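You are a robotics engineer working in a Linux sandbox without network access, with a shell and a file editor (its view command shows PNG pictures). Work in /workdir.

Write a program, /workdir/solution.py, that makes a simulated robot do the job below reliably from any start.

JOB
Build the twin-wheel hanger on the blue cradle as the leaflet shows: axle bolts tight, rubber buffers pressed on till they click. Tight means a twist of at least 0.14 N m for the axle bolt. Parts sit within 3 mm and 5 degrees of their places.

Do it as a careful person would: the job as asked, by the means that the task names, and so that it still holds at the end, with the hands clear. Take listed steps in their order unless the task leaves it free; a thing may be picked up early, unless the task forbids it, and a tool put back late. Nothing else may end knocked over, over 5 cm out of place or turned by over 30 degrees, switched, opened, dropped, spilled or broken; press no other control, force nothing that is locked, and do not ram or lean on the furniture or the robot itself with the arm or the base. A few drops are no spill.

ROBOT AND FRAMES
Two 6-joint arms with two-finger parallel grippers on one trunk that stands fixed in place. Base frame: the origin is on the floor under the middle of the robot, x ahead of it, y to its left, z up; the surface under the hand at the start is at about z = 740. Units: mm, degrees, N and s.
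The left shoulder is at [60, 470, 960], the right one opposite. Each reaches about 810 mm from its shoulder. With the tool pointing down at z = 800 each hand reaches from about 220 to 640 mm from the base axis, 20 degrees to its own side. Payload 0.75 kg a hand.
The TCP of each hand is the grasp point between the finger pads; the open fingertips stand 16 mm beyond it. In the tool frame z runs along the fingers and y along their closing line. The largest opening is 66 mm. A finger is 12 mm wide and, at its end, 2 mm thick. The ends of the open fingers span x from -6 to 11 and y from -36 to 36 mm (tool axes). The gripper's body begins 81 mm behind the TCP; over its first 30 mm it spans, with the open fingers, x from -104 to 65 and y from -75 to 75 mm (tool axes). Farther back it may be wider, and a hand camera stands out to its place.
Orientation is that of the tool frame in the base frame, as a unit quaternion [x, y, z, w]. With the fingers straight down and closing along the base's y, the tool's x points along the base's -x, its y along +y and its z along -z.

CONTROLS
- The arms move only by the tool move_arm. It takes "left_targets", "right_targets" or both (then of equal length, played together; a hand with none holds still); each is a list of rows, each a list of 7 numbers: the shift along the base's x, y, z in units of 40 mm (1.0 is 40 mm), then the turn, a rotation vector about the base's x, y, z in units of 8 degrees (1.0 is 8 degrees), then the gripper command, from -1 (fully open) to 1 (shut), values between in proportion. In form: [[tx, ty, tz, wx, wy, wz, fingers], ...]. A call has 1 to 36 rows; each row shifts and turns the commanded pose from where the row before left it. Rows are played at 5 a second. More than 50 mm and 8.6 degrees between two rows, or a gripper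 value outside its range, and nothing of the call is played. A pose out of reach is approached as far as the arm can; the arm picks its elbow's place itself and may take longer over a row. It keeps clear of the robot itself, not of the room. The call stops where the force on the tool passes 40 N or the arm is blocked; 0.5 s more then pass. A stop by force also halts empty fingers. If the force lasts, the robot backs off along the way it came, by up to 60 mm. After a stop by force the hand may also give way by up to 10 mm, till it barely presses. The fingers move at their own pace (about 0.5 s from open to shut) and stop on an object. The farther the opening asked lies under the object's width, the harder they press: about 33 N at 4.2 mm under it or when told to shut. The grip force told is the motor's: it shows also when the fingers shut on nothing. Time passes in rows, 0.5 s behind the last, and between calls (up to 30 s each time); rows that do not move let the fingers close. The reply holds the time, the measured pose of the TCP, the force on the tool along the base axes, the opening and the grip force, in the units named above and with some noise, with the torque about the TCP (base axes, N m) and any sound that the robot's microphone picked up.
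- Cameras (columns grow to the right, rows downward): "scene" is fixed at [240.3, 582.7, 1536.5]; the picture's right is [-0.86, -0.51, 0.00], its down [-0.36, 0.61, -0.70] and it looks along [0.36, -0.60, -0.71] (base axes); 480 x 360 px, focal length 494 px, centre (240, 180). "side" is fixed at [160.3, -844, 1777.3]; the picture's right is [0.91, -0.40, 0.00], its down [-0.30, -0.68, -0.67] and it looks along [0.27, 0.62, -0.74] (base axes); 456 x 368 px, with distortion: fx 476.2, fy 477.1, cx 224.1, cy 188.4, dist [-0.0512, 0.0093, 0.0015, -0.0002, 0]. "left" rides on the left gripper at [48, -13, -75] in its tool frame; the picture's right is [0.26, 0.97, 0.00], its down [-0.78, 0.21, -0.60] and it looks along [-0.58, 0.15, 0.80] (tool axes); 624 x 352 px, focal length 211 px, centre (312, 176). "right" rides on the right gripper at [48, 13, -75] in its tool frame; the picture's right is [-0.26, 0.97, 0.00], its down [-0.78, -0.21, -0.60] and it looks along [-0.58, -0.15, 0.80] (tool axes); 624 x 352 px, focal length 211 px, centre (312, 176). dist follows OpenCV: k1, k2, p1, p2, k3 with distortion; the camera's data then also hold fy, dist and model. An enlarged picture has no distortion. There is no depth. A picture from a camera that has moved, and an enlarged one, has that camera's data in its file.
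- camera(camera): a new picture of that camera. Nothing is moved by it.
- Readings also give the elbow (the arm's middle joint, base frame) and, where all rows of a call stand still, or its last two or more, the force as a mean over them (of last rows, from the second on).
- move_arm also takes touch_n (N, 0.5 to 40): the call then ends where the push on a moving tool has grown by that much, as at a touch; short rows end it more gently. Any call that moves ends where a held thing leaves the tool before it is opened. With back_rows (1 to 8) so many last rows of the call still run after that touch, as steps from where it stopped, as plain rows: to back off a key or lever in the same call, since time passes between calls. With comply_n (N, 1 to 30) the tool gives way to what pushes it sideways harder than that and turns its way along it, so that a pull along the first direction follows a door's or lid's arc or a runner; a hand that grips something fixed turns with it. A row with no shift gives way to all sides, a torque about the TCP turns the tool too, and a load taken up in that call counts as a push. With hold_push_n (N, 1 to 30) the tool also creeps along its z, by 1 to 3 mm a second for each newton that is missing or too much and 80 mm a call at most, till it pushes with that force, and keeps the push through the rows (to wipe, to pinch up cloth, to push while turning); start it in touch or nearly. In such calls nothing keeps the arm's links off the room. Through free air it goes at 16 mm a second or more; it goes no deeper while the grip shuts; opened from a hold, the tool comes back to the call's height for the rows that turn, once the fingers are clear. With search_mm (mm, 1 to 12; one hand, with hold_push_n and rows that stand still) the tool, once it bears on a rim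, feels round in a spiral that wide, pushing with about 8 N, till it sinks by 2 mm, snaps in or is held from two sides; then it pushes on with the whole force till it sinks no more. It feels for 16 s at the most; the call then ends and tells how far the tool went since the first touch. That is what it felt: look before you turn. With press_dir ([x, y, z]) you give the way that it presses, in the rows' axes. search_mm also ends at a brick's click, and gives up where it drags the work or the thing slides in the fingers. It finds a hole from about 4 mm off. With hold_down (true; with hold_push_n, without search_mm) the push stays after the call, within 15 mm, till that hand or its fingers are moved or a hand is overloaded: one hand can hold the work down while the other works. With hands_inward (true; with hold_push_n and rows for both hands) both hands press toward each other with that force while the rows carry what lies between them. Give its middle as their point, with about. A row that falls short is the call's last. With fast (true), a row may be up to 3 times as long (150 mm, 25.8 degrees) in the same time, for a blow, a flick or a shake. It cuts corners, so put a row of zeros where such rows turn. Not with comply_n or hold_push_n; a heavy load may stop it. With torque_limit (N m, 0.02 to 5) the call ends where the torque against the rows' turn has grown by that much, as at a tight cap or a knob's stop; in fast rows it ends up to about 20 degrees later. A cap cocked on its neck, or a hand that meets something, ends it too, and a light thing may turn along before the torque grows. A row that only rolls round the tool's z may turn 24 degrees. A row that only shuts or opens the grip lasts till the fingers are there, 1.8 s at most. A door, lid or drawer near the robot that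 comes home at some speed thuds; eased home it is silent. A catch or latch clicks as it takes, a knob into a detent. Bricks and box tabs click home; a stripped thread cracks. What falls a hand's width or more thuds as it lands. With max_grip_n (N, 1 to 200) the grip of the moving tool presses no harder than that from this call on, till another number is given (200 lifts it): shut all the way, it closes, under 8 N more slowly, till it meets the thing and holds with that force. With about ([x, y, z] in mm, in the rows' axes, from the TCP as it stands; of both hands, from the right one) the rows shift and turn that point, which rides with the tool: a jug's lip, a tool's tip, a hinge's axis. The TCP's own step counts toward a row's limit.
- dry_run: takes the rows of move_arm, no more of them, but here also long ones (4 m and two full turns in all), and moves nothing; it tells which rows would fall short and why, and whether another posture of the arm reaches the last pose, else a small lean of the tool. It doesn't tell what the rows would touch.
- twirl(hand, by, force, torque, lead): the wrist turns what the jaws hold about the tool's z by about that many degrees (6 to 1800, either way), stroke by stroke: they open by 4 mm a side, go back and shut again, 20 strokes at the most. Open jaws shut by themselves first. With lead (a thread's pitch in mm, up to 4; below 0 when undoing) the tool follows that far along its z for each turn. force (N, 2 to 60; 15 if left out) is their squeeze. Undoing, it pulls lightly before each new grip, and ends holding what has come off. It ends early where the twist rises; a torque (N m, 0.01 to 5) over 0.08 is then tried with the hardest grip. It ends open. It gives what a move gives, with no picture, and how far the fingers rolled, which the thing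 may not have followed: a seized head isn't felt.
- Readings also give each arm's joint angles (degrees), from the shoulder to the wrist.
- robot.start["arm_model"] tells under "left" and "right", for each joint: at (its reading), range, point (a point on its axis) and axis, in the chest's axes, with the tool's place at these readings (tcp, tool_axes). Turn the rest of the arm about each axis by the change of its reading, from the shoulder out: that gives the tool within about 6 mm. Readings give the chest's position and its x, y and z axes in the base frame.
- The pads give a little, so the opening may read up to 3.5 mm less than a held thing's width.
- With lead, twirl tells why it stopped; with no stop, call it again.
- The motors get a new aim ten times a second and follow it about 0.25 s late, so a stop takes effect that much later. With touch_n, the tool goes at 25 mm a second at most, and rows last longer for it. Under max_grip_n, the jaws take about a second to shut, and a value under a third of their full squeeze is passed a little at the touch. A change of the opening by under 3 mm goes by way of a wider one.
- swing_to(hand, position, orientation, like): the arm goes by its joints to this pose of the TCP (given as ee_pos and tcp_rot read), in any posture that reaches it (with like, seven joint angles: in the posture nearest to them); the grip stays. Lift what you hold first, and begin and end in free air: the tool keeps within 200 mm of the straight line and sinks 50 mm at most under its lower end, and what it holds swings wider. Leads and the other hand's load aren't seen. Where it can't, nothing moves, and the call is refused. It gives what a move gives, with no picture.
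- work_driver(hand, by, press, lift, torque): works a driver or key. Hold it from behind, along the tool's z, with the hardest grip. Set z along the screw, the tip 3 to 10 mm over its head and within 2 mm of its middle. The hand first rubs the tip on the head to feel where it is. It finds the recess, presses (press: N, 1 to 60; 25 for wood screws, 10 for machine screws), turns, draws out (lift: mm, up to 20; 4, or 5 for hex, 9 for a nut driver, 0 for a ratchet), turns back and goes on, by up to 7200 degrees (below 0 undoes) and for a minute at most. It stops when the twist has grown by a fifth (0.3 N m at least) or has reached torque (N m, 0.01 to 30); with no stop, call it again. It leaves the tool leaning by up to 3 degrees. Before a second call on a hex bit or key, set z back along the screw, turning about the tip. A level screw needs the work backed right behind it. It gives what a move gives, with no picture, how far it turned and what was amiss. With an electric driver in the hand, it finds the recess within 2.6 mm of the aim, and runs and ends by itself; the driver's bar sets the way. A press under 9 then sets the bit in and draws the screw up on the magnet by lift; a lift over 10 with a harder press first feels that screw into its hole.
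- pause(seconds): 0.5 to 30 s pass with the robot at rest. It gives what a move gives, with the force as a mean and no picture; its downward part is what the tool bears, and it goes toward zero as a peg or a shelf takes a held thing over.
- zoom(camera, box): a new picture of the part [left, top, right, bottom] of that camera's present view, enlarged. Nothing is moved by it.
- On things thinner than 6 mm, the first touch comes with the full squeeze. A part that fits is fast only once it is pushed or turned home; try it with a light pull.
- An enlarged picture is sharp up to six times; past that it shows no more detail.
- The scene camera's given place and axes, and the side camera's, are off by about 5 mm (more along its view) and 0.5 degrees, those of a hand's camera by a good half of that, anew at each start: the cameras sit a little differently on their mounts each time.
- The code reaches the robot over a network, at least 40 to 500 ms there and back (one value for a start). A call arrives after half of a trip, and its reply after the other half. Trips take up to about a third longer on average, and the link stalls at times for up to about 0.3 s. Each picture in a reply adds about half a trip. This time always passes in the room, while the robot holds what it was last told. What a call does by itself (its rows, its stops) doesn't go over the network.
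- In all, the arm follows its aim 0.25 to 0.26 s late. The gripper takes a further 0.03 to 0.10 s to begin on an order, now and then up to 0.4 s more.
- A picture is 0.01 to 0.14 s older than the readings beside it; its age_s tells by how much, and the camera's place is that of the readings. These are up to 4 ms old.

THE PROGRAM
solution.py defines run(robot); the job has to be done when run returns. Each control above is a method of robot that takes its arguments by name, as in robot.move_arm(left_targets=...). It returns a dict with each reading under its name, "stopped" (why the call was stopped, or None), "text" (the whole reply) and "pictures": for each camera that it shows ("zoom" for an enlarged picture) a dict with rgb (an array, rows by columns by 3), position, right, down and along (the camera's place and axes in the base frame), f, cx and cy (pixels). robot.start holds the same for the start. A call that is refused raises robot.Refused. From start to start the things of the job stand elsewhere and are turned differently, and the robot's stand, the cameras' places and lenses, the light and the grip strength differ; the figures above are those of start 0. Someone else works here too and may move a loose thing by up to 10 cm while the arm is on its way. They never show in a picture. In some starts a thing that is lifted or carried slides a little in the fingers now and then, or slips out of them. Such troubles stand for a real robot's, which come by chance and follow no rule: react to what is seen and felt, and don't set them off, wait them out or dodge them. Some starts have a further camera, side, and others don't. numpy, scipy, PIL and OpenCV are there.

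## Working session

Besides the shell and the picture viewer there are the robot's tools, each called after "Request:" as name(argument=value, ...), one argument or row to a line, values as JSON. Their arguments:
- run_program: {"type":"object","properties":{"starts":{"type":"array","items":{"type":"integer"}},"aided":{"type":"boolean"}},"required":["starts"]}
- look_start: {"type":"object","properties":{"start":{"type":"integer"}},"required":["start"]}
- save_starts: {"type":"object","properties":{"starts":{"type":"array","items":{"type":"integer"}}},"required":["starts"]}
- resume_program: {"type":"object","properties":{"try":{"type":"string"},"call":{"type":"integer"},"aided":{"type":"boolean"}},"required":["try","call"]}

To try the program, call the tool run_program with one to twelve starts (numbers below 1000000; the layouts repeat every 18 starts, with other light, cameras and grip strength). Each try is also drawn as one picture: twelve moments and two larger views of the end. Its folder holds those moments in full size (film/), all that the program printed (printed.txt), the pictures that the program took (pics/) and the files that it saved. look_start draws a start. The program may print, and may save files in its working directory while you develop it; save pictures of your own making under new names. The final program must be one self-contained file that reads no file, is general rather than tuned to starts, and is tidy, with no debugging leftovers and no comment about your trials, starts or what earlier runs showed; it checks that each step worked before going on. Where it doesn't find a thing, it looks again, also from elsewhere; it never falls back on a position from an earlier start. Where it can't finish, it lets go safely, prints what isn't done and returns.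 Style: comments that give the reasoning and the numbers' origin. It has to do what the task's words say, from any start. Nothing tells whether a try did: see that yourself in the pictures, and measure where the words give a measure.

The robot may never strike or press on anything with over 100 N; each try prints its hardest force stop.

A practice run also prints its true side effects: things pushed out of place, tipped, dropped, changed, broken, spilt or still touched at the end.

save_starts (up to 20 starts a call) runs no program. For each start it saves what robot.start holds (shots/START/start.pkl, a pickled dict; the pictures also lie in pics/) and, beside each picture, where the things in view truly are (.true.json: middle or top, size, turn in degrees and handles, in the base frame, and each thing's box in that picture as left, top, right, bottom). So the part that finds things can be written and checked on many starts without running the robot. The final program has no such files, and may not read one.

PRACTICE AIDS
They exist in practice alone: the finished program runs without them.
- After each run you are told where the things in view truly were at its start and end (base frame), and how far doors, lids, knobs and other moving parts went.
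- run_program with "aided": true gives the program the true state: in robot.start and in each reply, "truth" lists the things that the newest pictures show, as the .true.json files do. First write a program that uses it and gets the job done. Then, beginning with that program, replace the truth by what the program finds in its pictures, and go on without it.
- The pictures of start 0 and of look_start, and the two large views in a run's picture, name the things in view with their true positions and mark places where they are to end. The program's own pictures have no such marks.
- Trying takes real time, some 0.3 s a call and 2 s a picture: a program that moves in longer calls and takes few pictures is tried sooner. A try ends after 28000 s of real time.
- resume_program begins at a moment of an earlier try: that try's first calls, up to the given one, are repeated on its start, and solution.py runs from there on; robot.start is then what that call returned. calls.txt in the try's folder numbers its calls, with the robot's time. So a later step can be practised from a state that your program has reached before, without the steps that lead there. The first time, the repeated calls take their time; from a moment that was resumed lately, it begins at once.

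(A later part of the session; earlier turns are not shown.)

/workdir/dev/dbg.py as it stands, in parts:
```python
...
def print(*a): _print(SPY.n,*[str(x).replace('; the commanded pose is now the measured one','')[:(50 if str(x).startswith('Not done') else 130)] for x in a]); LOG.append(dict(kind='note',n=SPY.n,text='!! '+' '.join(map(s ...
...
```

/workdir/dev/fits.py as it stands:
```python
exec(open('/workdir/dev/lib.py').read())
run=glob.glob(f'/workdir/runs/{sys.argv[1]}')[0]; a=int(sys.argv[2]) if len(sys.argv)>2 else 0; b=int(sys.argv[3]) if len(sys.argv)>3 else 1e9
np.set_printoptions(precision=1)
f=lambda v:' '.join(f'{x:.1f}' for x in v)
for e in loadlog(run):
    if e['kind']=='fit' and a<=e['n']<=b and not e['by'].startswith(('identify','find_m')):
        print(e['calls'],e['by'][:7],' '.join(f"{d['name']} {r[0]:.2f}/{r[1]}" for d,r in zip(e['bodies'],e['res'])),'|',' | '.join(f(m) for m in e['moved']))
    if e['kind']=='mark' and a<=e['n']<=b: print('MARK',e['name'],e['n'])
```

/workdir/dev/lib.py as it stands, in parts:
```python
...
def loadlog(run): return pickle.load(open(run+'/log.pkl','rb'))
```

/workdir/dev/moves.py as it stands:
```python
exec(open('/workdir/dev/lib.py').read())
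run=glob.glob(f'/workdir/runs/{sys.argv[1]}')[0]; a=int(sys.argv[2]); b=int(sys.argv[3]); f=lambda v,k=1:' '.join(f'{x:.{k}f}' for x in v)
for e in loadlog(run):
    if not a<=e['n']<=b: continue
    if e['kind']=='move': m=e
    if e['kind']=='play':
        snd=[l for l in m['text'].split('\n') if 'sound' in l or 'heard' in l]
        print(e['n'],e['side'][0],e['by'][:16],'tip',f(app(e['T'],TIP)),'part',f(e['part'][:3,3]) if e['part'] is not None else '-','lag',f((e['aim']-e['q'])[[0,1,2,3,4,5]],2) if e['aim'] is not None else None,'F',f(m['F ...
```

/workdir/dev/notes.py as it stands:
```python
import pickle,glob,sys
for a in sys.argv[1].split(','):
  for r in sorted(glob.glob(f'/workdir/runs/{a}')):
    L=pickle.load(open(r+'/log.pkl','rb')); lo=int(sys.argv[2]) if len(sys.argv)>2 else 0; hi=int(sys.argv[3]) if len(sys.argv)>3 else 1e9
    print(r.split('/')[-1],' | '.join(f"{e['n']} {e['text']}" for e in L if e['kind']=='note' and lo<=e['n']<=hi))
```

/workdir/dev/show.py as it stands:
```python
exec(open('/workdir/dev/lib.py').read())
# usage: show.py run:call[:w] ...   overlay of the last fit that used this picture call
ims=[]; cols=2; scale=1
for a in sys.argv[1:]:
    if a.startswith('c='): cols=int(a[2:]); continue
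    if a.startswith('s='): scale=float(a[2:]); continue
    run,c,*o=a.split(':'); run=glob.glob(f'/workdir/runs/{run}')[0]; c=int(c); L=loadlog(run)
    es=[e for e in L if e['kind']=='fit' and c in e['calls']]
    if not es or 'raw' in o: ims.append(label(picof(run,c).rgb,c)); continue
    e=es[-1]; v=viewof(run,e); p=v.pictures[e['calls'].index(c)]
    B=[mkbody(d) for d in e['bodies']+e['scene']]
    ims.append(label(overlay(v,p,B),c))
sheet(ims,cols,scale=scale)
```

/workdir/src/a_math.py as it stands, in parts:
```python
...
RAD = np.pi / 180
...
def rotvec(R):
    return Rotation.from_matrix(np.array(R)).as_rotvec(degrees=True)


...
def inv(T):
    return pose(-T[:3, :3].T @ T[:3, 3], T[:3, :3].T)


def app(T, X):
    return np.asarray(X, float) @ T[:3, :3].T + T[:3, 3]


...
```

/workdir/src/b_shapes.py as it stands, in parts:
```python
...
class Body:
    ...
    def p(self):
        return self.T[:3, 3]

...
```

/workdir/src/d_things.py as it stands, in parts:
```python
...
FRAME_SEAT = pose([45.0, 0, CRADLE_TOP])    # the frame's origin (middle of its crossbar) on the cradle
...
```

```bash
cd /workdir; python3 dev/notes.py '025_start108' 0 420 | tr '|' '\n' | cut -c1-150; python3 dev/fits.py 025_start108 60 200
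```

```text
025_start108 28 frame [ 51.4 237.5  -6. ] [-4.1  4.5 13.4] [ 53.  215.4   1.9] 
 33 lift l 25 
 60 hold [-2.2 -0.1  0.2 -1.8 -0.2 -0.2] 
 60 frame [ 56.1 242.1  -0.5] [-3.1  5.  14.7] [ 58.2 218.2   8.1] 
 71 frame [-24.7  54.6   4. ] [0. 0. 0.] [-24.7  54.6   4. ] 
 71 wheel l (-40, (1, 180)) 4.8 
 111 left 0.0 
 115 frame [-0.2 -7.2  1.7] [-0.1  5.7 -1.7] [-1.3 -4.5 10.8] 
 115 wheel l (-45, (1, 180)) 6.9 
 168 left 2.0 
 172 frame [-1.4 10.5  1.7] [0.  4.  7.8] [-1.4 -1.9  8.1] 
 172 wheel l (-40, (1, 180)) 6.7 
 238 left 13.5 
 242 frame [-2.1 11.8  2.1] [0.3 3.8 8.7] [-1.9 -2.   8.2] 
 242 wheel l (-40, (1, 180)) 6.9 
 290 left 4.7 
 294 frame [-0.7  9.4  1.5] [0.1 4.  6.8] [-0.9 -1.4  7.8] 
 294 wheel l (-40, (1, 180)) 6.8 
 338 left 5.8 
 342 !! put the frame on its pins: the frame does not get onto its pins 
 347 frame [-1.5  8.5  1.7] [0.1 3.9 6.1] [-1.9 -1.1  8. ] 
 347 wheel l (-40, (1, 180)) 6.7 
 389 left 4.3 
 393 frame [-1.4  7.5  1.7] [0.1 4.  6.1] [-1.7 -2.3  8.1] 
 393 wheel l (-40, (1, 180)) 6.9
[59, 60] sight cradle 1.00/3 | 1.1 0.9 0.1 0.1 0.1 0.1
[59, 60] measure frame 0.76/631 | 1.9 0.0 1.2 1.7 -0.2 0.6
[73, 74] sight cradle 0.96/261 | 1.0 -2.3 -2.2 -0.2 -0.0 -0.2
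[73, 74] locate frame 0.90/417 | 0.3 -3.3 -0.6 -0.1 0.3 0.5 | -0.0 0.0 0.0 0.0 -0.0 -0.0
[84, 85] sight cradle 0.93/192 | -0.1 0.2 -1.2 -0.1 -0.2 -0.1
[84, 85] measure frame 0.78/610 | 0.8 0.1 -0.5 -0.7 -0.4 -0.3
[91, 92] sight cradle 1.00/182 | -0.3 0.6 -0.8 -0.3 -0.2 -0.2
[91, 92] measure frame 0.79/608 | -0.4 0.3 0.7 -0.2 0.0 -0.1
[114, 115] sight cradle 0.88/265 | 1.2 -0.4 -0.6 0.1 0.2 0.1
[114, 115] locate frame 0.86/474 | 1.0 -6.0 5.6 -0.0 5.7 -1.7 | -0.2 0.0 -0.2 0.0 -0.1 0.0
[114, 115] measure rest 1.00/48 | 2.1 -2.4 -0.0 0.0 0.0 -0.1
[117, 118] sight cradle 0.92/286 | 0.9 -0.3 -0.2 -0.0 0.2 -0.0
[117, 118] locate frame 0.93/457 | 0.2 -0.5 0.4 -0.3 0.6 -0.1 | -0.0 -0.0 -0.0 0.0 -0.0 0.0
[128, 129] sight cradle 0.97/184 | -0.3 0.4 0.1 -0.3 -0.2 -0.3
[128, 129] measure frame 0.83/606 | 0.9 0.1 -0.7 0.0 0.0 0.0
[135, 136] sight cradle 1.00/188 | -0.6 0.6 -0.4 -0.2 -0.2 -0.3
[135, 136] measure frame 0.83/606 | -0.1 0.0 0.1 -0.0 -0.2 0.1
[171, 172] sight cradle 0.80/258 | 0.4 0.1 0.4 -0.1 0.1 -0.0
[171, 172] locate frame 0.86/397 | -0.2 5.1 4.5 0.0 4.0 7.8 | -0.2 -0.1 -0.1 0.0 -0.1 -0.0
[171, 172] measure rest 0.99/127 | 0.8 -0.7 -0.0 -0.0 0.0 -0.1
[174, 175] sight cradle 0.92/277 | 0.4 -0.1 0.2 -0.1 0.1 -0.0
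[174, 175] locate frame 0.88/493 | -0.3 -0.3 0.2 0.5 -0.1 0.3 | 0.0 0.0 -0.0 -0.0 0.0 -0.0
[183, 184] sight cradle 1.00/180 | -0.5 0.5 -0.2 -0.2 -0.2 -0.2
[183, 184] measure frame 0.81/604 | 0.8 0.3 0.2 -0.2 -0.8 -0.4
[190, 191] sight cradle 0.98/178 | 0.6 1.6 0.2 -0.1 -0.4 0.1
[190, 191] measure frame 0.80/604 | 0.0 -0.1 0.1 0.3 -0.0 0.2
```

```bash
cd /workdir; python3 dev/moves.py 025_start108 76 114 | cut -c1-175; python3 dev/show.py 025_start108:85 025_start108:92 025_start108:115 025_start108:172 c=2
```

```text
76 l nudge<settle tip 550.7 98.9 786.7 part - lag -0.29 -0.58 -0.87 0.36 -0.17 -0.40 F -3 2 1 Mz 0.03 w 39.8 
77 l nudge<lower tip 550.8 97.6 787.1 part - lag -0.25 -0.49 -0.67 0.28 -0.24 -0.18 F -2 2 2 Mz 0.01 w 39.8 
78 l nudge<lower tip 549.4 97.8 785.3 part - lag -0.24 -0.30 -0.96 0.17 0.32 0.22 F -1 2 0 Mz 0.0 w 39.8 
79 l nudge<lower tip 549.1 100.1 781.5 part - lag -0.20 -0.54 -0.79 0.46 -0.25 -0.01 F -2 2 1 Mz 0.0 w 39.8 
80 l nudge<lower tip 550.1 98.9 781.2 part - lag -0.17 -0.65 -0.58 0.49 -0.67 -0.32 F -2 2 1 Mz -0.01 w 39.8 
81 l nudge<lower tip 550.2 98.7 780.0 part - lag -0.18 -0.76 -0.52 0.40 -0.64 -0.21 F -2 3 1 Mz 0.0 w 39.8 
82 l set_fingers<pick tip 550.4 98.8 780.1 part - lag -0.20 -0.76 -0.50 0.43 -0.64 -0.26 F -2 2 2 Mz -0.04 w 25.8 
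83 l follow<wheel_fra tip 576.2 43.3 799.3 part 576.0 -3.1 771.2 lag -0.32 -1.45 -0.90 0.61 -0.18 -0.12 F -5 6 -4 Mz -0.05 w 25.8 
86 l nudge<settle tip 576.1 43.1 798.7 part 575.9 -3.9 772.1 lag -0.38 -1.62 -0.45 0.65 -0.69 -0.19 F -5 6 -2 Mz -0.02 w 25.8 
87 l nudge<settle tip 575.9 42.6 798.6 part 575.7 -4.4 771.9 lag -0.42 -1.63 -0.33 0.63 -0.70 -0.24 F -2 2 -4 Mz 0.05 w 25.8 
88 l nudge<settle tip 576.0 41.6 798.6 part 575.7 -5.5 772.1 lag -0.46 -1.54 -0.45 0.60 -0.36 -0.11 F -0 3 -2 Mz 0.08 w 25.8 
89 l nudge<settle tip 576.1 41.5 798.5 part 575.8 -5.6 772.0 lag -0.48 -1.57 -0.33 0.61 -0.20 0.25 F 0 -0 -3 Mz 0.11 w 25.8 
90 l nudge<settle tip 575.9 41.4 798.4 part 575.6 -5.7 771.9 lag -0.49 -1.53 -0.38 0.57 -0.12 0.77 F 0 2 -2 Mz 0.14 w 25.8 
93 l nudge<settle tip 574.8 41.9 797.7 part 574.1 -5.4 770.5 lag -0.45 -1.27 -0.29 0.99 -0.42 0.33 F -2 3 -2 Mz 0.15 w 25.8 
94 l nudge<settle tip 575.1 41.5 798.3 part 574.3 -5.6 770.9 lag -0.39 -0.86 -0.60 0.92 -0.57 0.32 F -3 5 0 Mz -0.07 w 25.8 
95 l nudge<settle tip 576.6 40.0 795.4 part 575.5 -7.1 767.9 lag -0.40 -1.02 -0.47 0.81 -0.07 0.08 F 0 0 -1 Mz -0.03 w 26.0 
96 l nudge<settle tip 576.8 39.9 795.3 part 575.8 -7.2 767.7 lag -0.37 -1.19 -0.25 0.59 0.04 0.59 F 1 -1 -1 Mz 0.13 w 25.8 
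97 l nudge<settle tip 575.7 41.0 794.3 part 574.4 -5.8 766.3 lag -0.41 -1.16 -0.44 0.73 -0.18 0.68 F -0 1 -2 Mz 0.23 w 26.0 
98 l nudge<lower tip 576.4 40.3 794.8 part 574.8 -6.5 766.7 lag -0.43 -1.11 -0.21 0.88 -0.54 0.11 F -2 2 -1 Mz 0.02 w 26.0 
99 l nudge<lower tip 576.6 40.4 794.0 part 574.9 -6.3 765.8 lag -0.46 -1.23 0.17 1.03 -0.96 -0.17 F -3 5 -0 Mz 0.1 w 26.0 
100 l nudge<lower tip 576.7 40.4 791.0 part 575.0 -6.2 762.7 lag -0.46 -1.41 0.17 0.83 -0.95 -0.10 F -4 6 -1 Mz -0.09 w 26.0 
101 l nudge<lower tip 576.6 40.4 790.7 part 574.9 -6.2 762.4 lag -0.47 -1.23 0.01 0.82 -1.04 -0.10 F -3 4 -0 Mz 0.03 w 26.0 
102 l nudge<lower tip 578.0 39.8 787.2 part 576.0 -6.8 758.9 lag -0.57 -0.94 -1.22 0.15 0.36 0.30 F 4 -2 -0 Mz 0.06 w 26.0 
103 l nudge<lower tip 578.0 39.8 787.1 part 576.0 -6.8 758.8 lag -0.57 -0.79 -1.30 0.15 0.32 0.30 F 2 -1 0 Mz 0.14 w 26.0 
104 l nudge<lower tip 578.1 39.8 787.2 part 576.1 -6.8 758.9 lag -0.56 -0.55 -1.57 -0.00 0.40 0.48 F 1 1 0 Mz 0.08 w 26.0 
105 l nudge<lower tip 578.2 39.6 787.1 part 576.2 -7.0 758.8 lag -0.55 -0.49 -1.46 0.03 0.28 0.41 F 1 0 1 Mz 0.11 w 26.0 
106 l nudge<lower tip 578.3 39.5 787.0 part 576.3 -7.1 758.7 lag -0.55 -0.40 -1.42 0.06 0.19 0.37 F 1 2 1 Mz -0.02 w 26.0 
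107 l nudge<lower tip 578.3 39.5 786.9 part 576.3 -7.1 758.6 lag -0.55 -0.25 -1.50 0.06 0.15 0.38 F -2 4 1 Mz -0.06 w 26.0 
108 l nudge<lower tip 578.6 39.3 785.9 part 576.6 -7.4 757.7 lag -0.56 -0.13 -1.74 -0.11 0.43 0.62 F -2 5 2 Mz -0.05 w 26.0 
109 l nudge<lower tip 578.8 39.5 783.5 part 576.8 -7.1 755.2 lag -0.59 -0.42 -1.31 0.02 0.20 0.46 F -4 6 1 Mz 0.05 w 26.0 
110 l nudge<lower tip 578.6 39.5 783.2 part 576.6 -7.1 754.9 lag -0.60 -0.42 -1.22 0.15 0.08 0.33 F -4 6 1 Mz 0.02 w 26.0 
111 l nudge<lower tip 578.7 39.7 782.6 part 576.6 -6.9 754.3 lag -0.61 -0.35 -1.38 0.10 0.16 0.41 F -2 4 1 Mz 0.12 w 26.0 
112 l set_fingers<let_ tip 576.6 35.5 782.6 part - lag -0.28 -0.52 -1.03 0.21 0.27 0.31 F 1 1 0 Mz 0.05 w 38.1 
113 l follow<rise tip 577.9 34.5 820.1 part - lag -0.20 -3.27 0.81 0.65 -1.00 -0.92 F 0 1 -2 Mz -0.01 w 38.1 
```

View /workdir/dev/m.png

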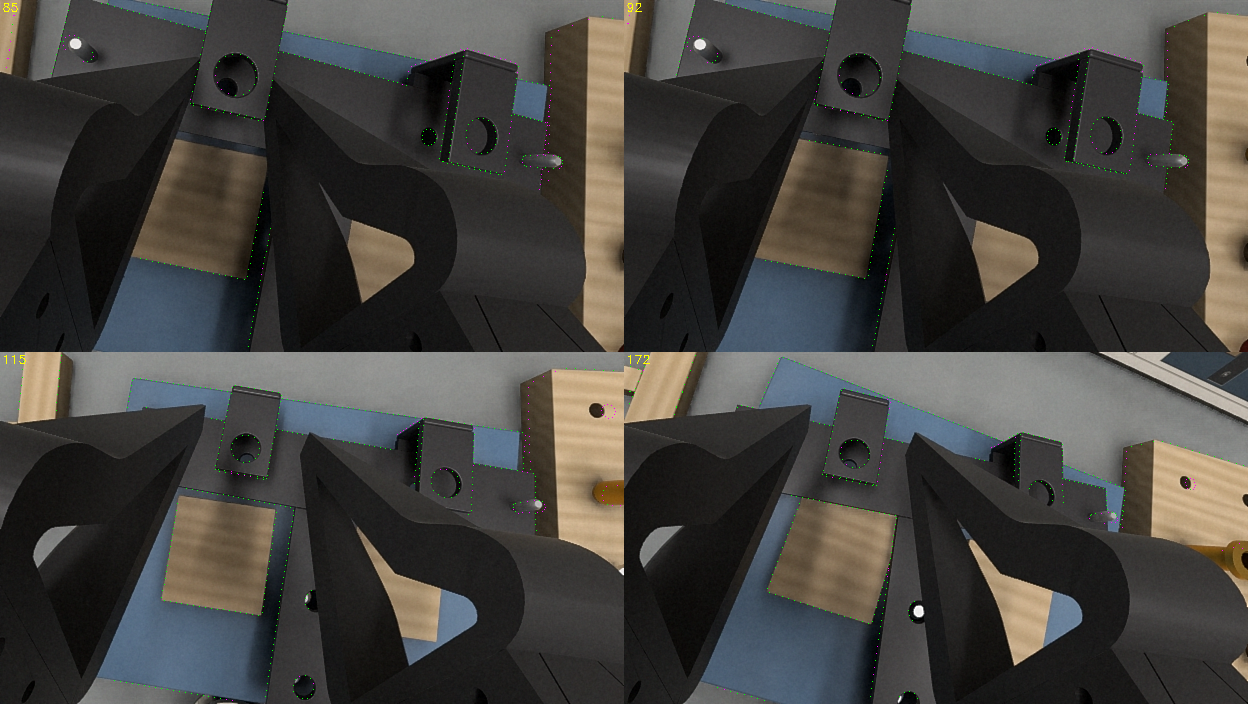

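```bash
cd /workdir; cat dev/lib.py | head -20; cat > dev/fr.py <<'E'
exec(open('/workdir/dev/lib.py').read())
run=glob.glob(f'/workdir/runs/{sys.argv[1]}')[0]; a=int(sys.argv[2]); b=int(sys.argv[3]); f=lambda v,k=1:' '.join(f'{x:5.{k}f}' for x in v)
L=loadlog(run); C=[e for e in L if e['kind']=='mark'][0]['state']['fixed'][0]; seat=C@FRAME_SEAT
for e in L:
    if not a<=e['n']<=b: continue
    if e['kind']=='move': m=e
    if e['kind']=='note': print('   ',e['text'])
    if e['kind']=='play' and e['part'] is not None:
        D=inv(seat)@e['part']
        print(e['n'],e['by'][:12],'p1',f(app(D,[-70,0,0])-[-70,0,0]),'p2',f(app(D,[-112.2,0,0])-[-112.2,0,0]),'ends',f([app(D,[0,s*118,0])[2] for s in (1,-1)]),'rot',f(rotvec(D[:3,:3])),'q',f(e['q'],0),'lag',f(e['aim']-e['q']),'Mz',m['M'][2])
E
python3 dev/fr.py 025_start108 82 168 | cut -c1-200
```

```text
import glob as _g
for _f in sorted(_g.glob('/workdir/src/[a-y]_*.py')): exec(compile(open(_f).read(),_f,'exec'))
import json,pickle,glob,sys,time
np.set_printoptions(precision=2,suppress=True,linewidth=200)
def loadpic(png):
    d=json.load(open(png[:-4]+'.json')); d['rgb']=cv2.imread(png)[:,:,::-1].copy(); return d
def overlay(view,pic,bodies,scene=(),s=1):
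    im=cv2.resize(pic.rgb,None,fx=s,fy=s,interpolation=cv2.INTER_CUBIC).copy()
    for b in bodies:
        e=Edges(view,pic,b,list(bodies)+list(scene))
        if not len(e): continue
        pl,cl=peaks(e.profile(3)); ok=((abs(pl)<1.3)&(cl>.25)).any(1)
        for (u,v),k in zip(e.uv*s,ok): cv2.circle(im,(int(u),int(v)),0 if s==1 else 1,(0,255,0) if k else (255,0,255),-1)
    return im
def sheet(ims,cols,out='/workdir/dev/m.png',scale=1):
    w=max(i.shape[1] for i in ims);h=max(i.shape[0] for i in ims)
    M=np.zeros(((len(ims)+cols-1)//cols*h,w*cols,3),np.uint8)
    for k,i in enumerate(ims): M[k//cols*h:k//cols*h+i.shape[0],k%cols*w:k%cols*w+i.shape[1]]=i
    if scale!=1: M=cv2.resize(M,None,fx=scale,fy=scale,interpolation=cv2.INTER_AREA)
    cv2.imwrite(out,M[:,:,::-1])
83 follow<wheel p1   1.0   0.1  15.3 p2   1.0   0.2  15.4 ends  32.7  -2.2 rot   8.5   0.1  -0.1 q   -49    66    37    40    60   121 lag  -0.3  -1.4  -0.9   0.6  -0.2  -0.1 Mz -0.05
86 nudge<settle p1   1.0  -0.7  16.5 p2   1.0  -0.6  16.7 ends  31.9   0.2 rot   7.7   0.3  -0.2 q   -49    66    37    40    60   121 lag  -0.4  -1.6  -0.4   0.6  -0.7  -0.2 Mz -0.02
87 nudge<settle p1   0.7  -1.1  16.4 p2   0.7  -0.9  16.6 ends  31.8   0.0 rot   7.8   0.3  -0.3 q   -50    66    37    40    60   121 lag  -0.4  -1.6  -0.3   0.6  -0.7  -0.2 Mz 0.05
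88 nudge<settle p1   0.7  -1.9  16.4 p2   0.7  -1.6  16.6 ends  31.6   0.5 rot   7.6   0.2  -0.5 q   -50    66    37    40    60   121 lag  -0.5  -1.5  -0.4   0.6  -0.4  -0.1 Mz 0.08
89 nudge<settle p1   0.8  -2.0  16.3 p2   0.8  -1.7  16.5 ends  31.5   0.4 rot   7.6   0.2  -0.5 q   -50    66    37    40    60   121 lag  -0.5  -1.6  -0.3   0.6  -0.2   0.2 Mz 0.11
90 nudge<settle p1   0.6  -2.1  16.2 p2   0.6  -1.8  16.4 ends  31.4   0.3 rot   7.6   0.2  -0.5 q   -50    66    37    40    60   121 lag  -0.5  -1.5  -0.4   0.6  -0.1   0.8 Mz 0.14
93 nudge<settle p1  -0.9  -1.3  15.0 p2  -0.9  -0.6  15.2 ends  29.9  -1.0 rot   7.5   0.3  -1.0 q   -50    66    37    40    60   121 lag  -0.5  -1.3  -0.3   1.0  -0.4   0.3 Mz 0.15
94 nudge<settle p1  -0.6  -1.3  15.1 p2  -0.6  -0.4  15.2 ends  30.7  -0.9 rot   7.7   0.1  -1.1 q   -50    66    37    40    60   121 lag  -0.4  -0.9  -0.6   0.9  -0.6   0.3 Mz -0.07
95 nudge<settle p1   0.5  -2.0  11.7 p2   0.5  -0.7  11.6 ends  27.9  -4.1 rot   7.8  -0.3  -1.7 q   -50    66    36    40    59   122 lag  -0.4  -1.0  -0.5   0.8  -0.1   0.1 Mz -0.03
96 nudge<settle p1   0.8  -2.1  11.4 p2   0.9  -0.9  11.1 ends  27.9  -4.5 rot   7.9  -0.4  -1.7 q   -50    67    36    40    60   122 lag  -0.4  -1.2  -0.2   0.6   0.0   0.6 Mz 0.13
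97 nudge<settle p1  -0.6  -0.4  10.4 p2  -0.6   1.0  10.4 ends  27.7  -7.1 rot   8.5  -0.1  -2.0 q   -50    67    36    40    60   122 lag  -0.4  -1.2  -0.4   0.7  -0.2   0.7 Mz 0.23
98 nudge<lower p1  -0.2  -0.7  10.8 p2  -0.1   1.0  10.8 ends  28.3  -7.0 rot   8.6  -0.1  -2.3 q   -50    67    36    40    60   123 lag  -0.4  -1.1  -0.2   0.9  -0.5   0.1 Mz 0.02
99 nudge<lower p1  -0.0  -0.6  10.0 p2   0.0   1.1  10.2 ends  27.6  -8.1 rot   8.7   0.1  -2.2 q   -50    67    35    40    60   123 lag  -0.5  -1.2   0.2   1.0  -1.0  -0.2 Mz 0.1
100 nudge<lower p1   0.1  -0.4   6.9 p2   0.1   1.3   7.0 ends  24.8 -11.5 rot   8.9   0.0  -2.3 q   -50    68    35    40    60   123 lag  -0.5  -1.4   0.2   0.8  -0.9  -0.1 Mz -0.09
101 nudge<lower p1  -0.1  -0.4   6.6 p2  -0.0   1.3   6.8 ends  24.5 -11.8 rot   8.9   0.1  -2.3 q   -50    68    35    40    60   123 lag  -0.5  -1.2   0.0   0.8  -1.0  -0.1 Mz 0.03
102 nudge<lower p1   1.1  -0.2   2.7 p2   1.1   2.0   2.5 ends  20.9 -15.0 rot   8.7  -0.4  -3.0 q   -50    67    36    41    59   123 lag  -0.6  -0.9  -1.2   0.2   0.4   0.3 Mz 0.06
103 nudge<lower p1   1.1  -0.2   2.6 p2   1.1   2.0   2.4 ends  20.8 -15.1 rot   8.7  -0.4  -3.0 q   -50    67    36    41    59   123 lag  -0.6  -0.8  -1.3   0.2   0.3   0.3 Mz 0.14
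104 nudge<lower p1   1.2  -0.2   2.5 p2   1.2   2.0   2.2 ends  20.8 -15.1 rot   8.7  -0.6  -3.0 q   -50    67    36    41    59   122 lag  -0.6  -0.6  -1.6  -0.0   0.4   0.5 Mz 0.08
105 nudge<lower p1   1.3  -0.4   2.4 p2   1.3   1.8   2.1 ends  20.7 -15.2 rot   8.7  -0.6  -3.0 q   -50    67    36    41    59   123 lag  -0.6  -0.5  -1.5   0.0   0.3   0.4 Mz 0.11
106 nudge<lower p1   1.4  -0.5   2.3 p2   1.4   1.7   2.0 ends  20.6 -15.3 rot   8.7  -0.6  -3.0 q   -50    68    36    41    59   123 lag  -0.6  -0.4  -1.4   0.1   0.2   0.4 Mz -0.02
107 nudge<lower p1   1.4  -0.5   2.2 p2   1.4   1.7   1.9 ends  20.5 -15.4 rot   8.7  -0.6  -3.0 q   -50    68    36    41    59   123 lag  -0.6  -0.2  -1.5   0.1   0.2   0.4 Mz -0.06
108 nudge<lower p1   1.7  -0.7   1.1 p2   1.8   1.6   0.8 ends  19.4 -16.0 rot   8.6  -0.7  -3.0 q   -50    68    36    41    58   122 lag  -0.6  -0.1  -1.7  -0.1   0.4   0.6 Mz -0.05
109 nudge<lower p1   1.9  -0.5  -1.2 p2   1.9   1.7  -1.5 ends  17.1 -18.8 rot   8.7  -0.6  -3.0 q   -50    68    36    41    58   122 lag  -0.6  -0.4  -1.3   0.0   0.2   0.5 Mz 0.05
110 nudge<lower p1   1.7  -0.5  -1.3 p2   1.7   1.7  -1.5 ends  16.9 -19.0 rot   8.7  -0.4  -3.0 q   -50    68    35    41    59   123 lag  -0.6  -0.4  -1.2   0.2   0.1   0.3 Mz 0.02
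111 nudge<lower p1   1.7  -0.3  -1.9 p2   1.7   1.9  -2.1 ends  16.3 -19.6 rot   8.7  -0.4  -3.0 q   -50    68    36    41    58   123 lag  -0.6  -0.3  -1.4   0.1   0.2   0.4 Mz 0.12
    left 0.0
    frame [-0.2 -7.2  1.7] [-0.1  5.7 -1.7] [-1.3 -4.5 10.8]
    wheel l (-45, (1, 180)) 6.9
127 follow<wheel p1  -3.8  -4.8  15.8 p2  -3.8  -4.3  15.9 ends  32.3  -1.0 rot   8.1   0.1  -0.6 q   -51    63    44    47    55   113 lag   0.2  -3.0  -0.2   1.0   0.0  -0.3 Mz -0.05
130 nudge<settle p1  -1.8  -0.8  15.4 p2  -1.8  -0.7  15.4 ends  31.9  -0.8 rot   8.0  -0.1  -0.1 q   -51    63    45    47    55   113 lag   0.8  -2.9  -0.5   1.0  -0.1  -0.1 Mz -0.13
131 nudge<settle p1   2.5   3.3  16.3 p2   2.5   2.9  16.0 ends  33.2   0.1 rot   8.1  -0.3   0.6 q   -50    63    45    47    55   113 lag   0.5  -2.8  -0.6   0.7  -0.5  -0.5 Mz -0.14
132 nudge<settle p1   2.2   2.5  16.3 p2   2.3   1.8  16.2 ends  31.9   0.8 rot   7.6   0.0   0.9 q   -50    63    45    47    55   112 lag  -0.4  -2.8  -0.5   0.9  -0.5  -1.1 Mz -0.04
133 nudge<settle p1  -1.2  -1.8  16.6 p2  -1.2  -2.6  16.6 ends  31.3   1.9 rot   7.1   0.0   1.1 q   -51    63    45    47    55   112 lag  -0.2  -2.9  -0.4   0.9  -0.8  -1.0 Mz 0.0
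134 nudge<settle p1  -0.5  -2.6  17.1 p2  -0.5  -3.2  16.7 ends  32.3   3.1 rot   7.1  -0.5   0.8 q   -51    63    45    47    55   111 lag  -0.1  -2.8  -0.4   0.9  -0.3  -0.7 Mz 0.06
137 nudge<settle p1  -1.7  -1.0  15.2 p2  -1.7  -1.8  14.8 ends  30.8   0.9 rot   7.3  -0.5   1.1 q   -51    63    46    48    55   111 lag   0.0  -2.7  -0.5   1.0  -0.4  -0.7 Mz -0.04
138 nudge<settle p1   0.1  -0.4  14.4 p2   0.1  -1.5  13.6 ends  30.3   1.2 rot   7.1  -1.0   1.6 q   -51    63    46    49    55   110 lag  -0.0  -2.7  -0.4   0.8  -0.2  -0.7 Mz -0.06
139 nudge<settle p1   0.0  -0.3  14.5 p2   0.0  -1.4  13.7 ends  30.4   1.3 rot   7.1  -1.0   1.6 q   -51    63    46    49    55   109 lag  -0.0  -2.7  -0.2   0.9  -0.4  -1.2 Mz -0.01
140 nudge<settle p1   0.5  -0.8  12.6 p2   0.5  -2.5  11.7 ends  27.4   0.8 rot   6.5  -1.1   2.4 q   -51    63    46    49    55   108 lag   0.0  -2.8  -0.2   0.7  -0.4  -0.2 Mz -0.1
141 nudge<settle p1   0.4  -1.0  12.2 p2   0.5  -2.9  11.3 ends  26.7   0.8 rot   6.3  -1.1   2.6 q   -51    63    46    49    55   108 lag   0.0  -2.9  -0.1   0.7  -0.1   0.1 Mz 0.0
142 nudge<lower p1  -0.5  -0.0  11.7 p2  -0.5  -1.7  10.8 ends  26.2  -0.1 rot   6.4  -1.0   2.4 q   -51    62    47    49    54   108 lag  -0.0  -2.6  -0.5   0.8   0.3   0.1 Mz 0.15
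143 nudge<lower p1  -1.1   0.8  11.7 p2  -1.1  -1.1  10.9 ends  26.7  -0.6 rot   6.7  -1.0   2.6 q   -51    62    47    49    55   108 lag   0.1  -2.6  -0.4   0.9  -0.1  -0.2 Mz -0.04
144 nudge<lower p1  -0.2   0.9  10.9 p2  -0.1  -1.0   9.8 ends  26.1  -0.6 rot   6.5  -1.4   2.7 q   -51    62    47    50    54   107 lag   0.1  -2.5  -0.6   0.6   0.1  -0.3 Mz -0.09
145 nudge<lower p1  -0.4   0.9  10.7 p2  -0.3  -1.4   9.7 ends  25.4  -0.6 rot   6.4  -1.2   3.1 q   -51    62    47    50    55   106 lag   0.1  -2.6  -0.3   0.9  -0.2  -0.6 Mz -0.1
146 nudge<lower p1  -0.3   0.8  10.7 p2  -0.2  -1.6   9.8 ends  25.2  -0.5 rot   6.3  -1.1   3.3 q   -51    63    47    50    55   106 lag   0.1  -2.6   0.0   1.2  -0.4  -1.1 Mz -0.05
147 nudge<lower p1  -0.0   0.9   9.8 p2   0.1  -1.8   8.7 ends  23.6  -0.2 rot   5.8  -1.3   3.8 q   -51    62    48    50    55   105 lag   0.1  -2.5  -0.4   0.8  -0.1  -0.4 Mz 0.0
148 nudge<lower p1   0.3   1.1   9.4 p2   0.4  -1.8   8.2 ends  23.1  -0.4 rot   5.8  -1.4   4.0 q   -51    62    48    50    55   105 lag   0.1  -2.5  -0.2   0.8  -0.2  -0.4 Mz -0.07
149 nudge<lower p1   0.2   1.0   9.0 p2   0.3  -1.9   7.9 ends  22.4  -0.4 rot   5.6  -1.4   4.1 q   -51    62    48    50    54   105 lag   0.1  -2.5  -0.2   0.8  -0.1  -0.4 Mz -0.01
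150 nudge<lower p1  -0.0   1.2   6.9 p2   0.1  -2.0   5.6 ends  19.6  -1.7 rot   5.2  -1.5   4.4 q   -51    62    49    51    54   104 lag   0.1  -2.4  -0.7   0.4   0.3   0.5 Mz 0.1
151 nudge<lower p1  -0.4   1.5   6.9 p2  -0.3  -1.7   5.8 ends  19.4  -1.8 rot   5.2  -1.4   4.4 q   -51    62    49    50    54   104 lag   0.0  -2.3  -0.6   0.6   0.2   0.1 Mz -0.04
152 nudge<lower p1  -0.5   1.5   6.7 p2  -0.3  -1.8   5.6 ends  19.4  -2.1 rot   5.3  -1.4   4.5 q   -51    62    49    50    54   104 lag   0.1  -2.4  -0.3   0.8  -0.0  -0.4 Mz -0.07
153 nudge<lower p1  -1.0   1.5   6.2 p2  -0.9  -1.9   5.1 ends  18.5  -2.2 rot   5.1  -1.4   4.7 q   -51    62    49    51    54   103 lag   0.1  -2.3  -0.5   0.8   0.1  -0.4 Mz -0.11
154 nudge<lower p1  -0.9   1.5   6.2 p2  -0.7  -2.1   5.0 ends  18.3  -2.1 rot   5.0  -1.4   4.9 q   -51    62    49    51    54   103 lag   0.1  -2.3  -0.3   1.1   0.0  -0.8 Mz -0.07
155 nudge<lower p1  -0.9   1.9   6.0 p2  -0.7  -1.8   4.9 ends  18.0  -2.0 rot   4.9  -1.4   5.1 q   -51    62    49    51    54   103 lag   0.1  -2.2  -0.4   1.3   0.0  -1.0 Mz -0.07
156 nudge<lower p1   0.1   2.7   6.4 p2   0.4  -1.5   5.0 ends  18.6  -1.2 rot   4.9  -1.6   5.8 q   -51    62    49    51    55   102 lag   0.1  -2.3  -0.2   1.2  -0.4  -1.0 Mz -0.08
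157 nudge<lower p1   0.7   2.5   5.6 p2   0.9  -1.8   4.1 ends  17.4  -1.2 rot   4.6  -1.8   5.9 q   -51    62    49    51    54   101 lag   0.1  -2.3  -0.2   0.9  -0.2  -0.9 Mz -0.17
158 nudge<lower p1   0.8   2.2   4.9 p2   1.1  -2.2   3.4 ends  15.9  -1.2 rot   4.3  -1.8   6.1 q   -51    62    50    51    54   101 lag   0.0  -2.3  -0.2   0.8  -0.1  -0.7 Mz -0.1
159 nudge<lower p1   0.7   2.1   3.6 p2   1.0  -2.5   2.1 ends  13.5  -1.4 rot   3.7  -1.8   6.3 q   -51    62    50    52    53   100 lag  -0.1  -2.1  -0.7   0.6   0.4   0.1 Mz 0.04
160 nudge<lower p1   0.6   2.2   3.2 p2   0.9  -2.5   1.8 ends  13.1  -2.0 rot   3.8  -1.7   6.4 q   -51    62    50    51    54   100 lag  -0.1  -2.2  -0.4   0.7   0.2  -0.2 Mz -0.03
161 nudge<lower p1   0.5   2.3   3.3 p2   0.8  -2.4   1.9 ends  13.0  -1.7 rot   3.7  -1.7   6.4 q   -51    62    50    52    53   100 lag  -0.1  -2.1  -0.4   0.7   0.3  -0.5 Mz 0.06
162 nudge<lower p1  -0.1   2.3   3.2 p2   0.3  -2.7   1.6 ends  13.0  -1.4 rot   3.6  -1.9   6.8 q   -51    62    51    52    54    99 lag   0.0  -2.0  -0.5   0.4  -0.0  -0.1 Mz -0.08
163 nudge<lower p1  -0.0   2.4   3.0 p2   0.3  -2.7   1.5 ends  12.9  -1.6 rot   3.7  -1.9   7.0 q   -51    62    50    52    54    99 lag   0.1  -2.1  -0.2   0.5  -0.3  -0.4 Mz -0.08
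164 nudge<lower p1  -0.0   2.3   3.1 p2   0.3  -2.9   1.8 ends  12.3  -1.5 rot   3.5  -1.7   7.2 q   -51    62    50    51    54    99 lag  -0.0  -2.1   0.1   1.0  -0.4  -0.9 Mz -0.04
165 nudge<lower p1   0.6   2.3   2.2 p2   1.0  -3.1   0.7 ends  11.1  -1.9 rot   3.3  -1.8   7.3 q   -51    62    50    52    54    98 lag  -0.0  -2.2   0.2   0.8  -0.3  -0.7 Mz -0.07
166 nudge<lower p1   0.7   2.3   2.0 p2   1.0  -2.9   0.5 ends  10.5  -1.7 rot   3.1  -1.8   7.2 q   -51    62    51    52    53    98 lag  -0.1  -2.1   0.1   0.8  -0.1  -0.8 Mz -0.07
167 nudge<lower p1   0.7   2.5   1.1 p2   1.1  -2.9  -0.4 ends   8.9  -1.9 rot   2.7  -1.8   7.5 q   -51    62    51    52    53    98 lag  -0.1  -2.0  -0.1   0.7   0.2  -0.5 Mz 0.03
168 nudge<lower p1   0.9   2.6   0.7 p2   1.3  -2.9  -0.8 ends   8.3  -1.8 rot   2.6  -1.9   7.5 q   -51    62    51    52    53    97 lag  -0.1  -1.9  -0.3   0.5   0.3  -0.4 Mz 0.1
    left 2.0
```

```bash
cd /workdir; python3 dev/notes.py '021_start116' | tr '|' '\n' | cut -c1-120 | head -40; cat > dev/pt.py <<'E'
exec(open('/workdir/dev/lib.py').read())
run=glob.glob(f'/workdir/runs/{sys.argv[1]}')[0]; a=int(sys.argv[2]); b=int(sys.argv[3]); f=lambda v,k=1:' '.join(f'{x:5.{k}f}' for x in v)
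L=loadlog(run); F=None
for e in L:
    if e['kind']=='mark': F=e['state']['fixed'][1]
    if e['kind']=='fit':
        for d in e['bodies']:
            if d['name']=='frame': F=d['T']
    if not a<=e['n']<=b: continue
    if e['kind']=='move': m=e
    if e['kind']=='note': print('   ',e['text'])
    if e['kind']=='fit': print('   ',e['calls'],e['by'][:7],' '.join(f"{d['name']} {r[0]:.2f}/{r[1]}" for d,r in zip(e['bodies'],e['res'])),'|',' | '.join(f(m).replace('  ',' ') for m in e['moved']))
    if e['kind']=='play' and e['part'] is not None:
        D=inv(F)@e['part']; p=D[:3,3].copy(); p[1]-=np.sign(p[1])*(50 if abs(p[1])<80 else 108)
        print(e['n'],e['by'][:10],f(p),'tilt',f(D[:2,2]/RAD),'way',''.join('-0+'[int(w)+1] for w in e['way']),'lag',f((e['aim']-e['q'])[:5]),'w',e['w'])
E
```

```text
021_start116 52 frame l (-30, (1, 180)) 2.6  
 108 !! put the frame on its pins: the frame does not go onto its pins 
 149 frame off [-0.8 -0.1 -1.6] 
 168 wheel l (-40, 'top') 4.9  
 216 wheel off [ 0.8 -0.8  0.5] 
 216 wheel r (-25, 'top') 1.6  
 258 wheel off [ 0.2 -0.4  0.6] 
 258 bush r (-45, 'top') 5.6  
 325 !! put in the left bush: the bush does not go in 
 386 !! put in the left bush: the bush does not go in 
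 411 bush l (-25, 'top') 1.6  
 481 !! put in the left bush: the bush does not go in 
 539 !! put in the left bush: the bush does not go in 
 559 bush l (-25, 'top') 1.6  
 611 bush off [-0.5  0.1  1.5] 
 611 bush r (-25, 'top') 1.7  
 656 bush off [-0.2  0.1  1.6] 
 656 washer r (-40, 'top') 5.9  
 690 washer off [0.  0.1 0.5] 
 690 washer r (-25, 'top') 1.7  
 721 washer off [-0.2  0.4  0.8] 
 742 bolt l (90, 'pinch') 24.6 stage 
 774 bolt l (-55, 'top') 5.6  
 822 bolt in [-0.1  1.   0.8] 
 826 head 0.8 [-0.3 -0.5  2.7] 
 826 turn l 25 -10 7.0 
 830 head 0.61 [-0.5  0.1  3.9] 
 839 !! follow:760 < tighten:1792 < run:1846 < dev:1926 < run:1922 TypeError: can't multiply sequence by non-int of type
```

```bash
cd /workdir; python3 dev/pt.py 021_start116 274 326 | cut -c1-150
```

```text
    [275, 276] sight cradle 0.98/188 frame 0.67/619 |  -2.5 -0.4 -0.8  0.3 -0.5  0.0 |  -0.1  0.2 -0.0 -0.0  0.0 -0.2
    [277, 278] sight cradle 0.89/161 frame 0.85/233 |  -0.0  1.8 -0.9 -0.1  0.3  0.3 |  -0.4  0.3  0.0  0.0 -0.0 -0.1
    [275, 276] measure bush 0.60/236 |  -0.1  0.0  0.1  0.0  0.9  0.0
    [277, 278] measure bush 0.60/236 |  -0.1  0.0  0.1  0.0  0.9  0.0
    [275, 276] measure bush 0.62/236 |  -0.4  0.2  0.6 -1.1  1.0 -1.2
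    [277, 278] measure bush 0.62/236 |  -0.4  0.2  0.6 -1.1  1.0 -1.2
279 nudge<brin  -1.1   0.1  32.5 tilt  -0.4  -0.4 way +++--+ lag   0.2  -0.5  -0.9   0.6   0.3 w 21.1
280 nudge<brin  -2.3  -1.3  29.4 tilt   0.0   0.0 way +++--+ lag   0.2  -0.6  -1.0  -0.1  -0.1 w 21.1
281 nudge<sett  -1.8  -1.2  29.7 tilt  -0.4   0.3 way +++--+ lag   0.2  -0.6  -1.0  -0.2  -0.5 w 21.1
282 nudge<sett  -0.6  -0.4  30.5 tilt  -1.0   0.4 way +++--+ lag   0.2  -0.6  -0.9  -0.2  -0.6 w 21.1
283 nudge<sett  -0.1  -0.3  30.7 tilt  -1.2   0.6 way +++--+ lag   0.1  -0.7  -0.7   0.1  -0.9 w 21.1
284 nudge<lowe  -0.1  -0.5  29.7 tilt  -1.2   0.6 way +++--+ lag   0.1  -0.7  -0.8   0.2  -0.9 w 21.1
285 nudge<lowe  -0.5   0.4  28.1 tilt  -1.2   0.6 way +++--+ lag   0.0  -0.8  -0.6   0.3  -1.0 w 21.1
286 nudge<lowe  -0.2   0.8  27.9 tilt  -1.3   0.5 way +++--+ lag   0.1  -0.7  -0.6   0.2  -0.8 w 21.1
287 nudge<lowe   0.4   2.2  28.7 tilt  -1.6  -0.0 way +++-++ lag   0.1  -0.6  -0.8   0.5   0.2 w 21.1
288 nudge<lowe   0.2   2.2  28.3 tilt  -1.5   0.0 way +++-++ lag   0.1  -0.6  -0.5   0.0   0.3 w 21.1
289 nudge<lowe   0.1   0.1  27.0 tilt  -1.7   0.7 way +++-++ lag   0.0  -0.6  -0.5   0.4   0.1 w 21.3
290 nudge<lowe  -0.5  -0.2  26.8 tilt  -1.4   0.8 way +++--+ lag   0.0  -0.5  -0.4   0.2  -0.3 w 21.1
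291 nudge<lowe  -0.5   0.1  26.8 tilt  -1.5   0.7 way +++--+ lag  -0.0  -0.4  -0.4   0.3  -0.4 w 21.1
292 nudge<lowe  -0.0   0.5  26.8 tilt  -1.7   0.7 way +++--+ lag  -0.0  -0.3  -0.3   0.1  -0.4 w 21.1
293 nudge<lowe   0.4   0.8  26.8 tilt  -2.4   1.0 way +++-++ lag  -0.1  -0.3  -0.6   0.8   0.4 w 21.1
294 nudge<lowe   0.4   0.8  26.7 tilt  -2.4   1.0 way +++-++ lag  -0.1  -0.3  -0.6   0.8   0.5 w 21.1
295 nudge<lowe  -0.4   0.6  26.3 tilt  -2.1   1.1 way +++-++ lag  -0.1  -0.3  -0.4   0.8   0.2 w 21.1
296 nudge<lowe  -0.4   0.6  26.3 tilt  -2.1   1.0 way +++-++ lag  -0.1  -0.3  -0.5   0.6   0.4 w 21.1
297 nudge<lowe  -0.4   0.6  26.3 tilt  -2.1   1.0 way +++-++ lag  -0.1  -0.3  -0.5   0.5   0.5 w 21.1
298 nudge<lowe  -2.3   0.5  25.0 tilt  -1.9   1.5 way +++-++ lag  -0.3  -0.4  -0.2   0.5  -0.2 w 21.3
299 nudge<lowe  -2.2   0.6  25.0 tilt  -2.4   1.9 way +++-++ lag  -0.4  -0.4  -0.3   0.4  -0.0 w 21.1
300 nudge<lowe  -2.0   0.4  25.1 tilt  -2.8   2.3 way +++-++ lag  -0.5  -0.4  -0.4   0.3   0.1 w 21.1
301 nudge<lowe  -1.3   0.4  25.3 tilt  -3.3   2.5 way +++--+ lag  -0.5  -0.3  -0.5   0.3   0.2 w 21.1
302 nudge<lowe  -1.5   0.2  25.1 tilt  -3.4   2.7 way +++-++ lag  -0.6  -0.3  -0.5  -0.0   0.2 w 21.1
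303 nudge<lowe  -1.5   0.1  25.0 tilt  -3.9   3.1 way +++--+ lag  -0.6  -0.3  -0.7   0.1   0.1 w 21.1
304 nudge<lowe  -1.7   0.1  24.9 tilt  -3.9   3.3 way +++--+ lag  -0.6  -0.2  -0.5  -0.9  -0.3 w 21.1
305 nudge<lowe   0.5   0.5  25.9 tilt  -5.2   3.5 way +++--+ lag  -0.7  -0.2  -0.7   0.4   0.3 w 21.1
306 nudge<lowe   0.6   0.5  25.8 tilt  -5.1   3.4 way +++--+ lag  -0.6  -0.2  -0.8   0.4   0.4 w 21.1
307 nudge<lowe   0.1   0.2  25.7 tilt  -4.7   3.3 way ++++++ lag  -0.6  -0.2  -0.7   0.3   0.3 w 21.1
308 nudge<lowe   0.1   0.3  25.7 tilt  -4.4   3.0 way ++++++ lag  -0.5  -0.2  -0.6   0.1   0.3 w 21.1
309 nudge<lowe  -0.4   0.3  24.9 tilt  -4.2   2.6 way ++++++ lag  -0.5  -0.2  -0.9   0.3   0.7 w 21.1
310 nudge<lowe  -0.8   0.2  24.9 tilt  -3.8   2.5 way ++++++ lag  -0.5  -0.2  -0.6   0.1   0.4 w 21.1
311 nudge<lowe  -0.6   0.0  24.9 tilt  -3.8   2.5 way +++-++ lag  -0.5  -0.2  -0.6  -0.2   0.6 w 21.1
312 nudge<lowe  -1.2  -0.3  24.8 tilt  -4.0   3.0 way +++-++ lag  -0.6  -0.2  -0.5   0.0   0.3 w 21.1
313 nudge<lowe  -1.3  -0.3  24.8 tilt  -4.0   3.0 way +++-++ lag  -0.7  -0.2  -0.6  -0.5   0.3 w 21.1
314 nudge<lowe  -0.2  -1.2  25.1 tilt  -4.9   3.7 way +++--+ lag  -0.7  -0.2  -0.7   0.3   0.0 w 21.1
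315 nudge<lowe   0.2  -1.0  25.0 tilt  -5.1   3.8 way +++--+ lag  -0.8  -0.3  -0.6   0.3  -0.4 w 21.1
316 nudge<lowe   1.3  -0.1  25.4 tilt  -5.3   3.3 way +++--+ lag  -0.7  -0.2  -0.6   0.3  -0.1 w 21.1
317 nudge<lowe   1.4   0.1  25.4 tilt  -5.2   3.0 way +++--+ lag  -0.6  -0.2  -0.8   0.5  -0.0 w 21.1
318 nudge<lowe   2.0   0.8  25.6 tilt  -4.8   2.3 way ++++-+ lag  -0.4  -0.2  -0.7   0.5   0.2 w 21.1
319 nudge<lowe   1.6   0.7  25.2 tilt  -4.5   2.1 way ++++++ lag  -0.1  -0.2  -0.6  -0.0   0.5 w 20.8
320 nudge<lowe   0.7   0.1  24.9 tilt  -4.4   2.6 way ++++++ lag  -0.1  -0.3  -0.2   0.2   0.1 w 21.1
321 nudge<lowe   0.2  -0.0  24.7 tilt  -4.2   2.6 way ++++++ lag  -0.0  -0.3  -0.0   0.1   0.1 w 20.8
322 nudge<lowe  -0.5   0.4  23.9 tilt  -4.1   2.4 way ++++++ lag  -0.0  -0.3  -0.1   0.5   0.5 w 21.1
323 nudge<lowe  -4.6   0.1  21.7 tilt  -3.8   3.1 way +++-++ lag  -0.4  -0.3  -0.2   0.3  -0.0 w 20.8
324 nudge<lowe  -4.7   1.6  21.0 tilt  -4.0   2.5 way -++--+ lag  -1.4  -0.2  -0.7   0.5   0.4 w 20.5
325 nudge<lowe  -3.2   1.6  21.4 tilt  -4.1   2.1 way -++--+ lag  -1.8  -0.3  -0.6   0.6   0.2 w 19.8
    !! put in the left bush: the bush does not go in
```

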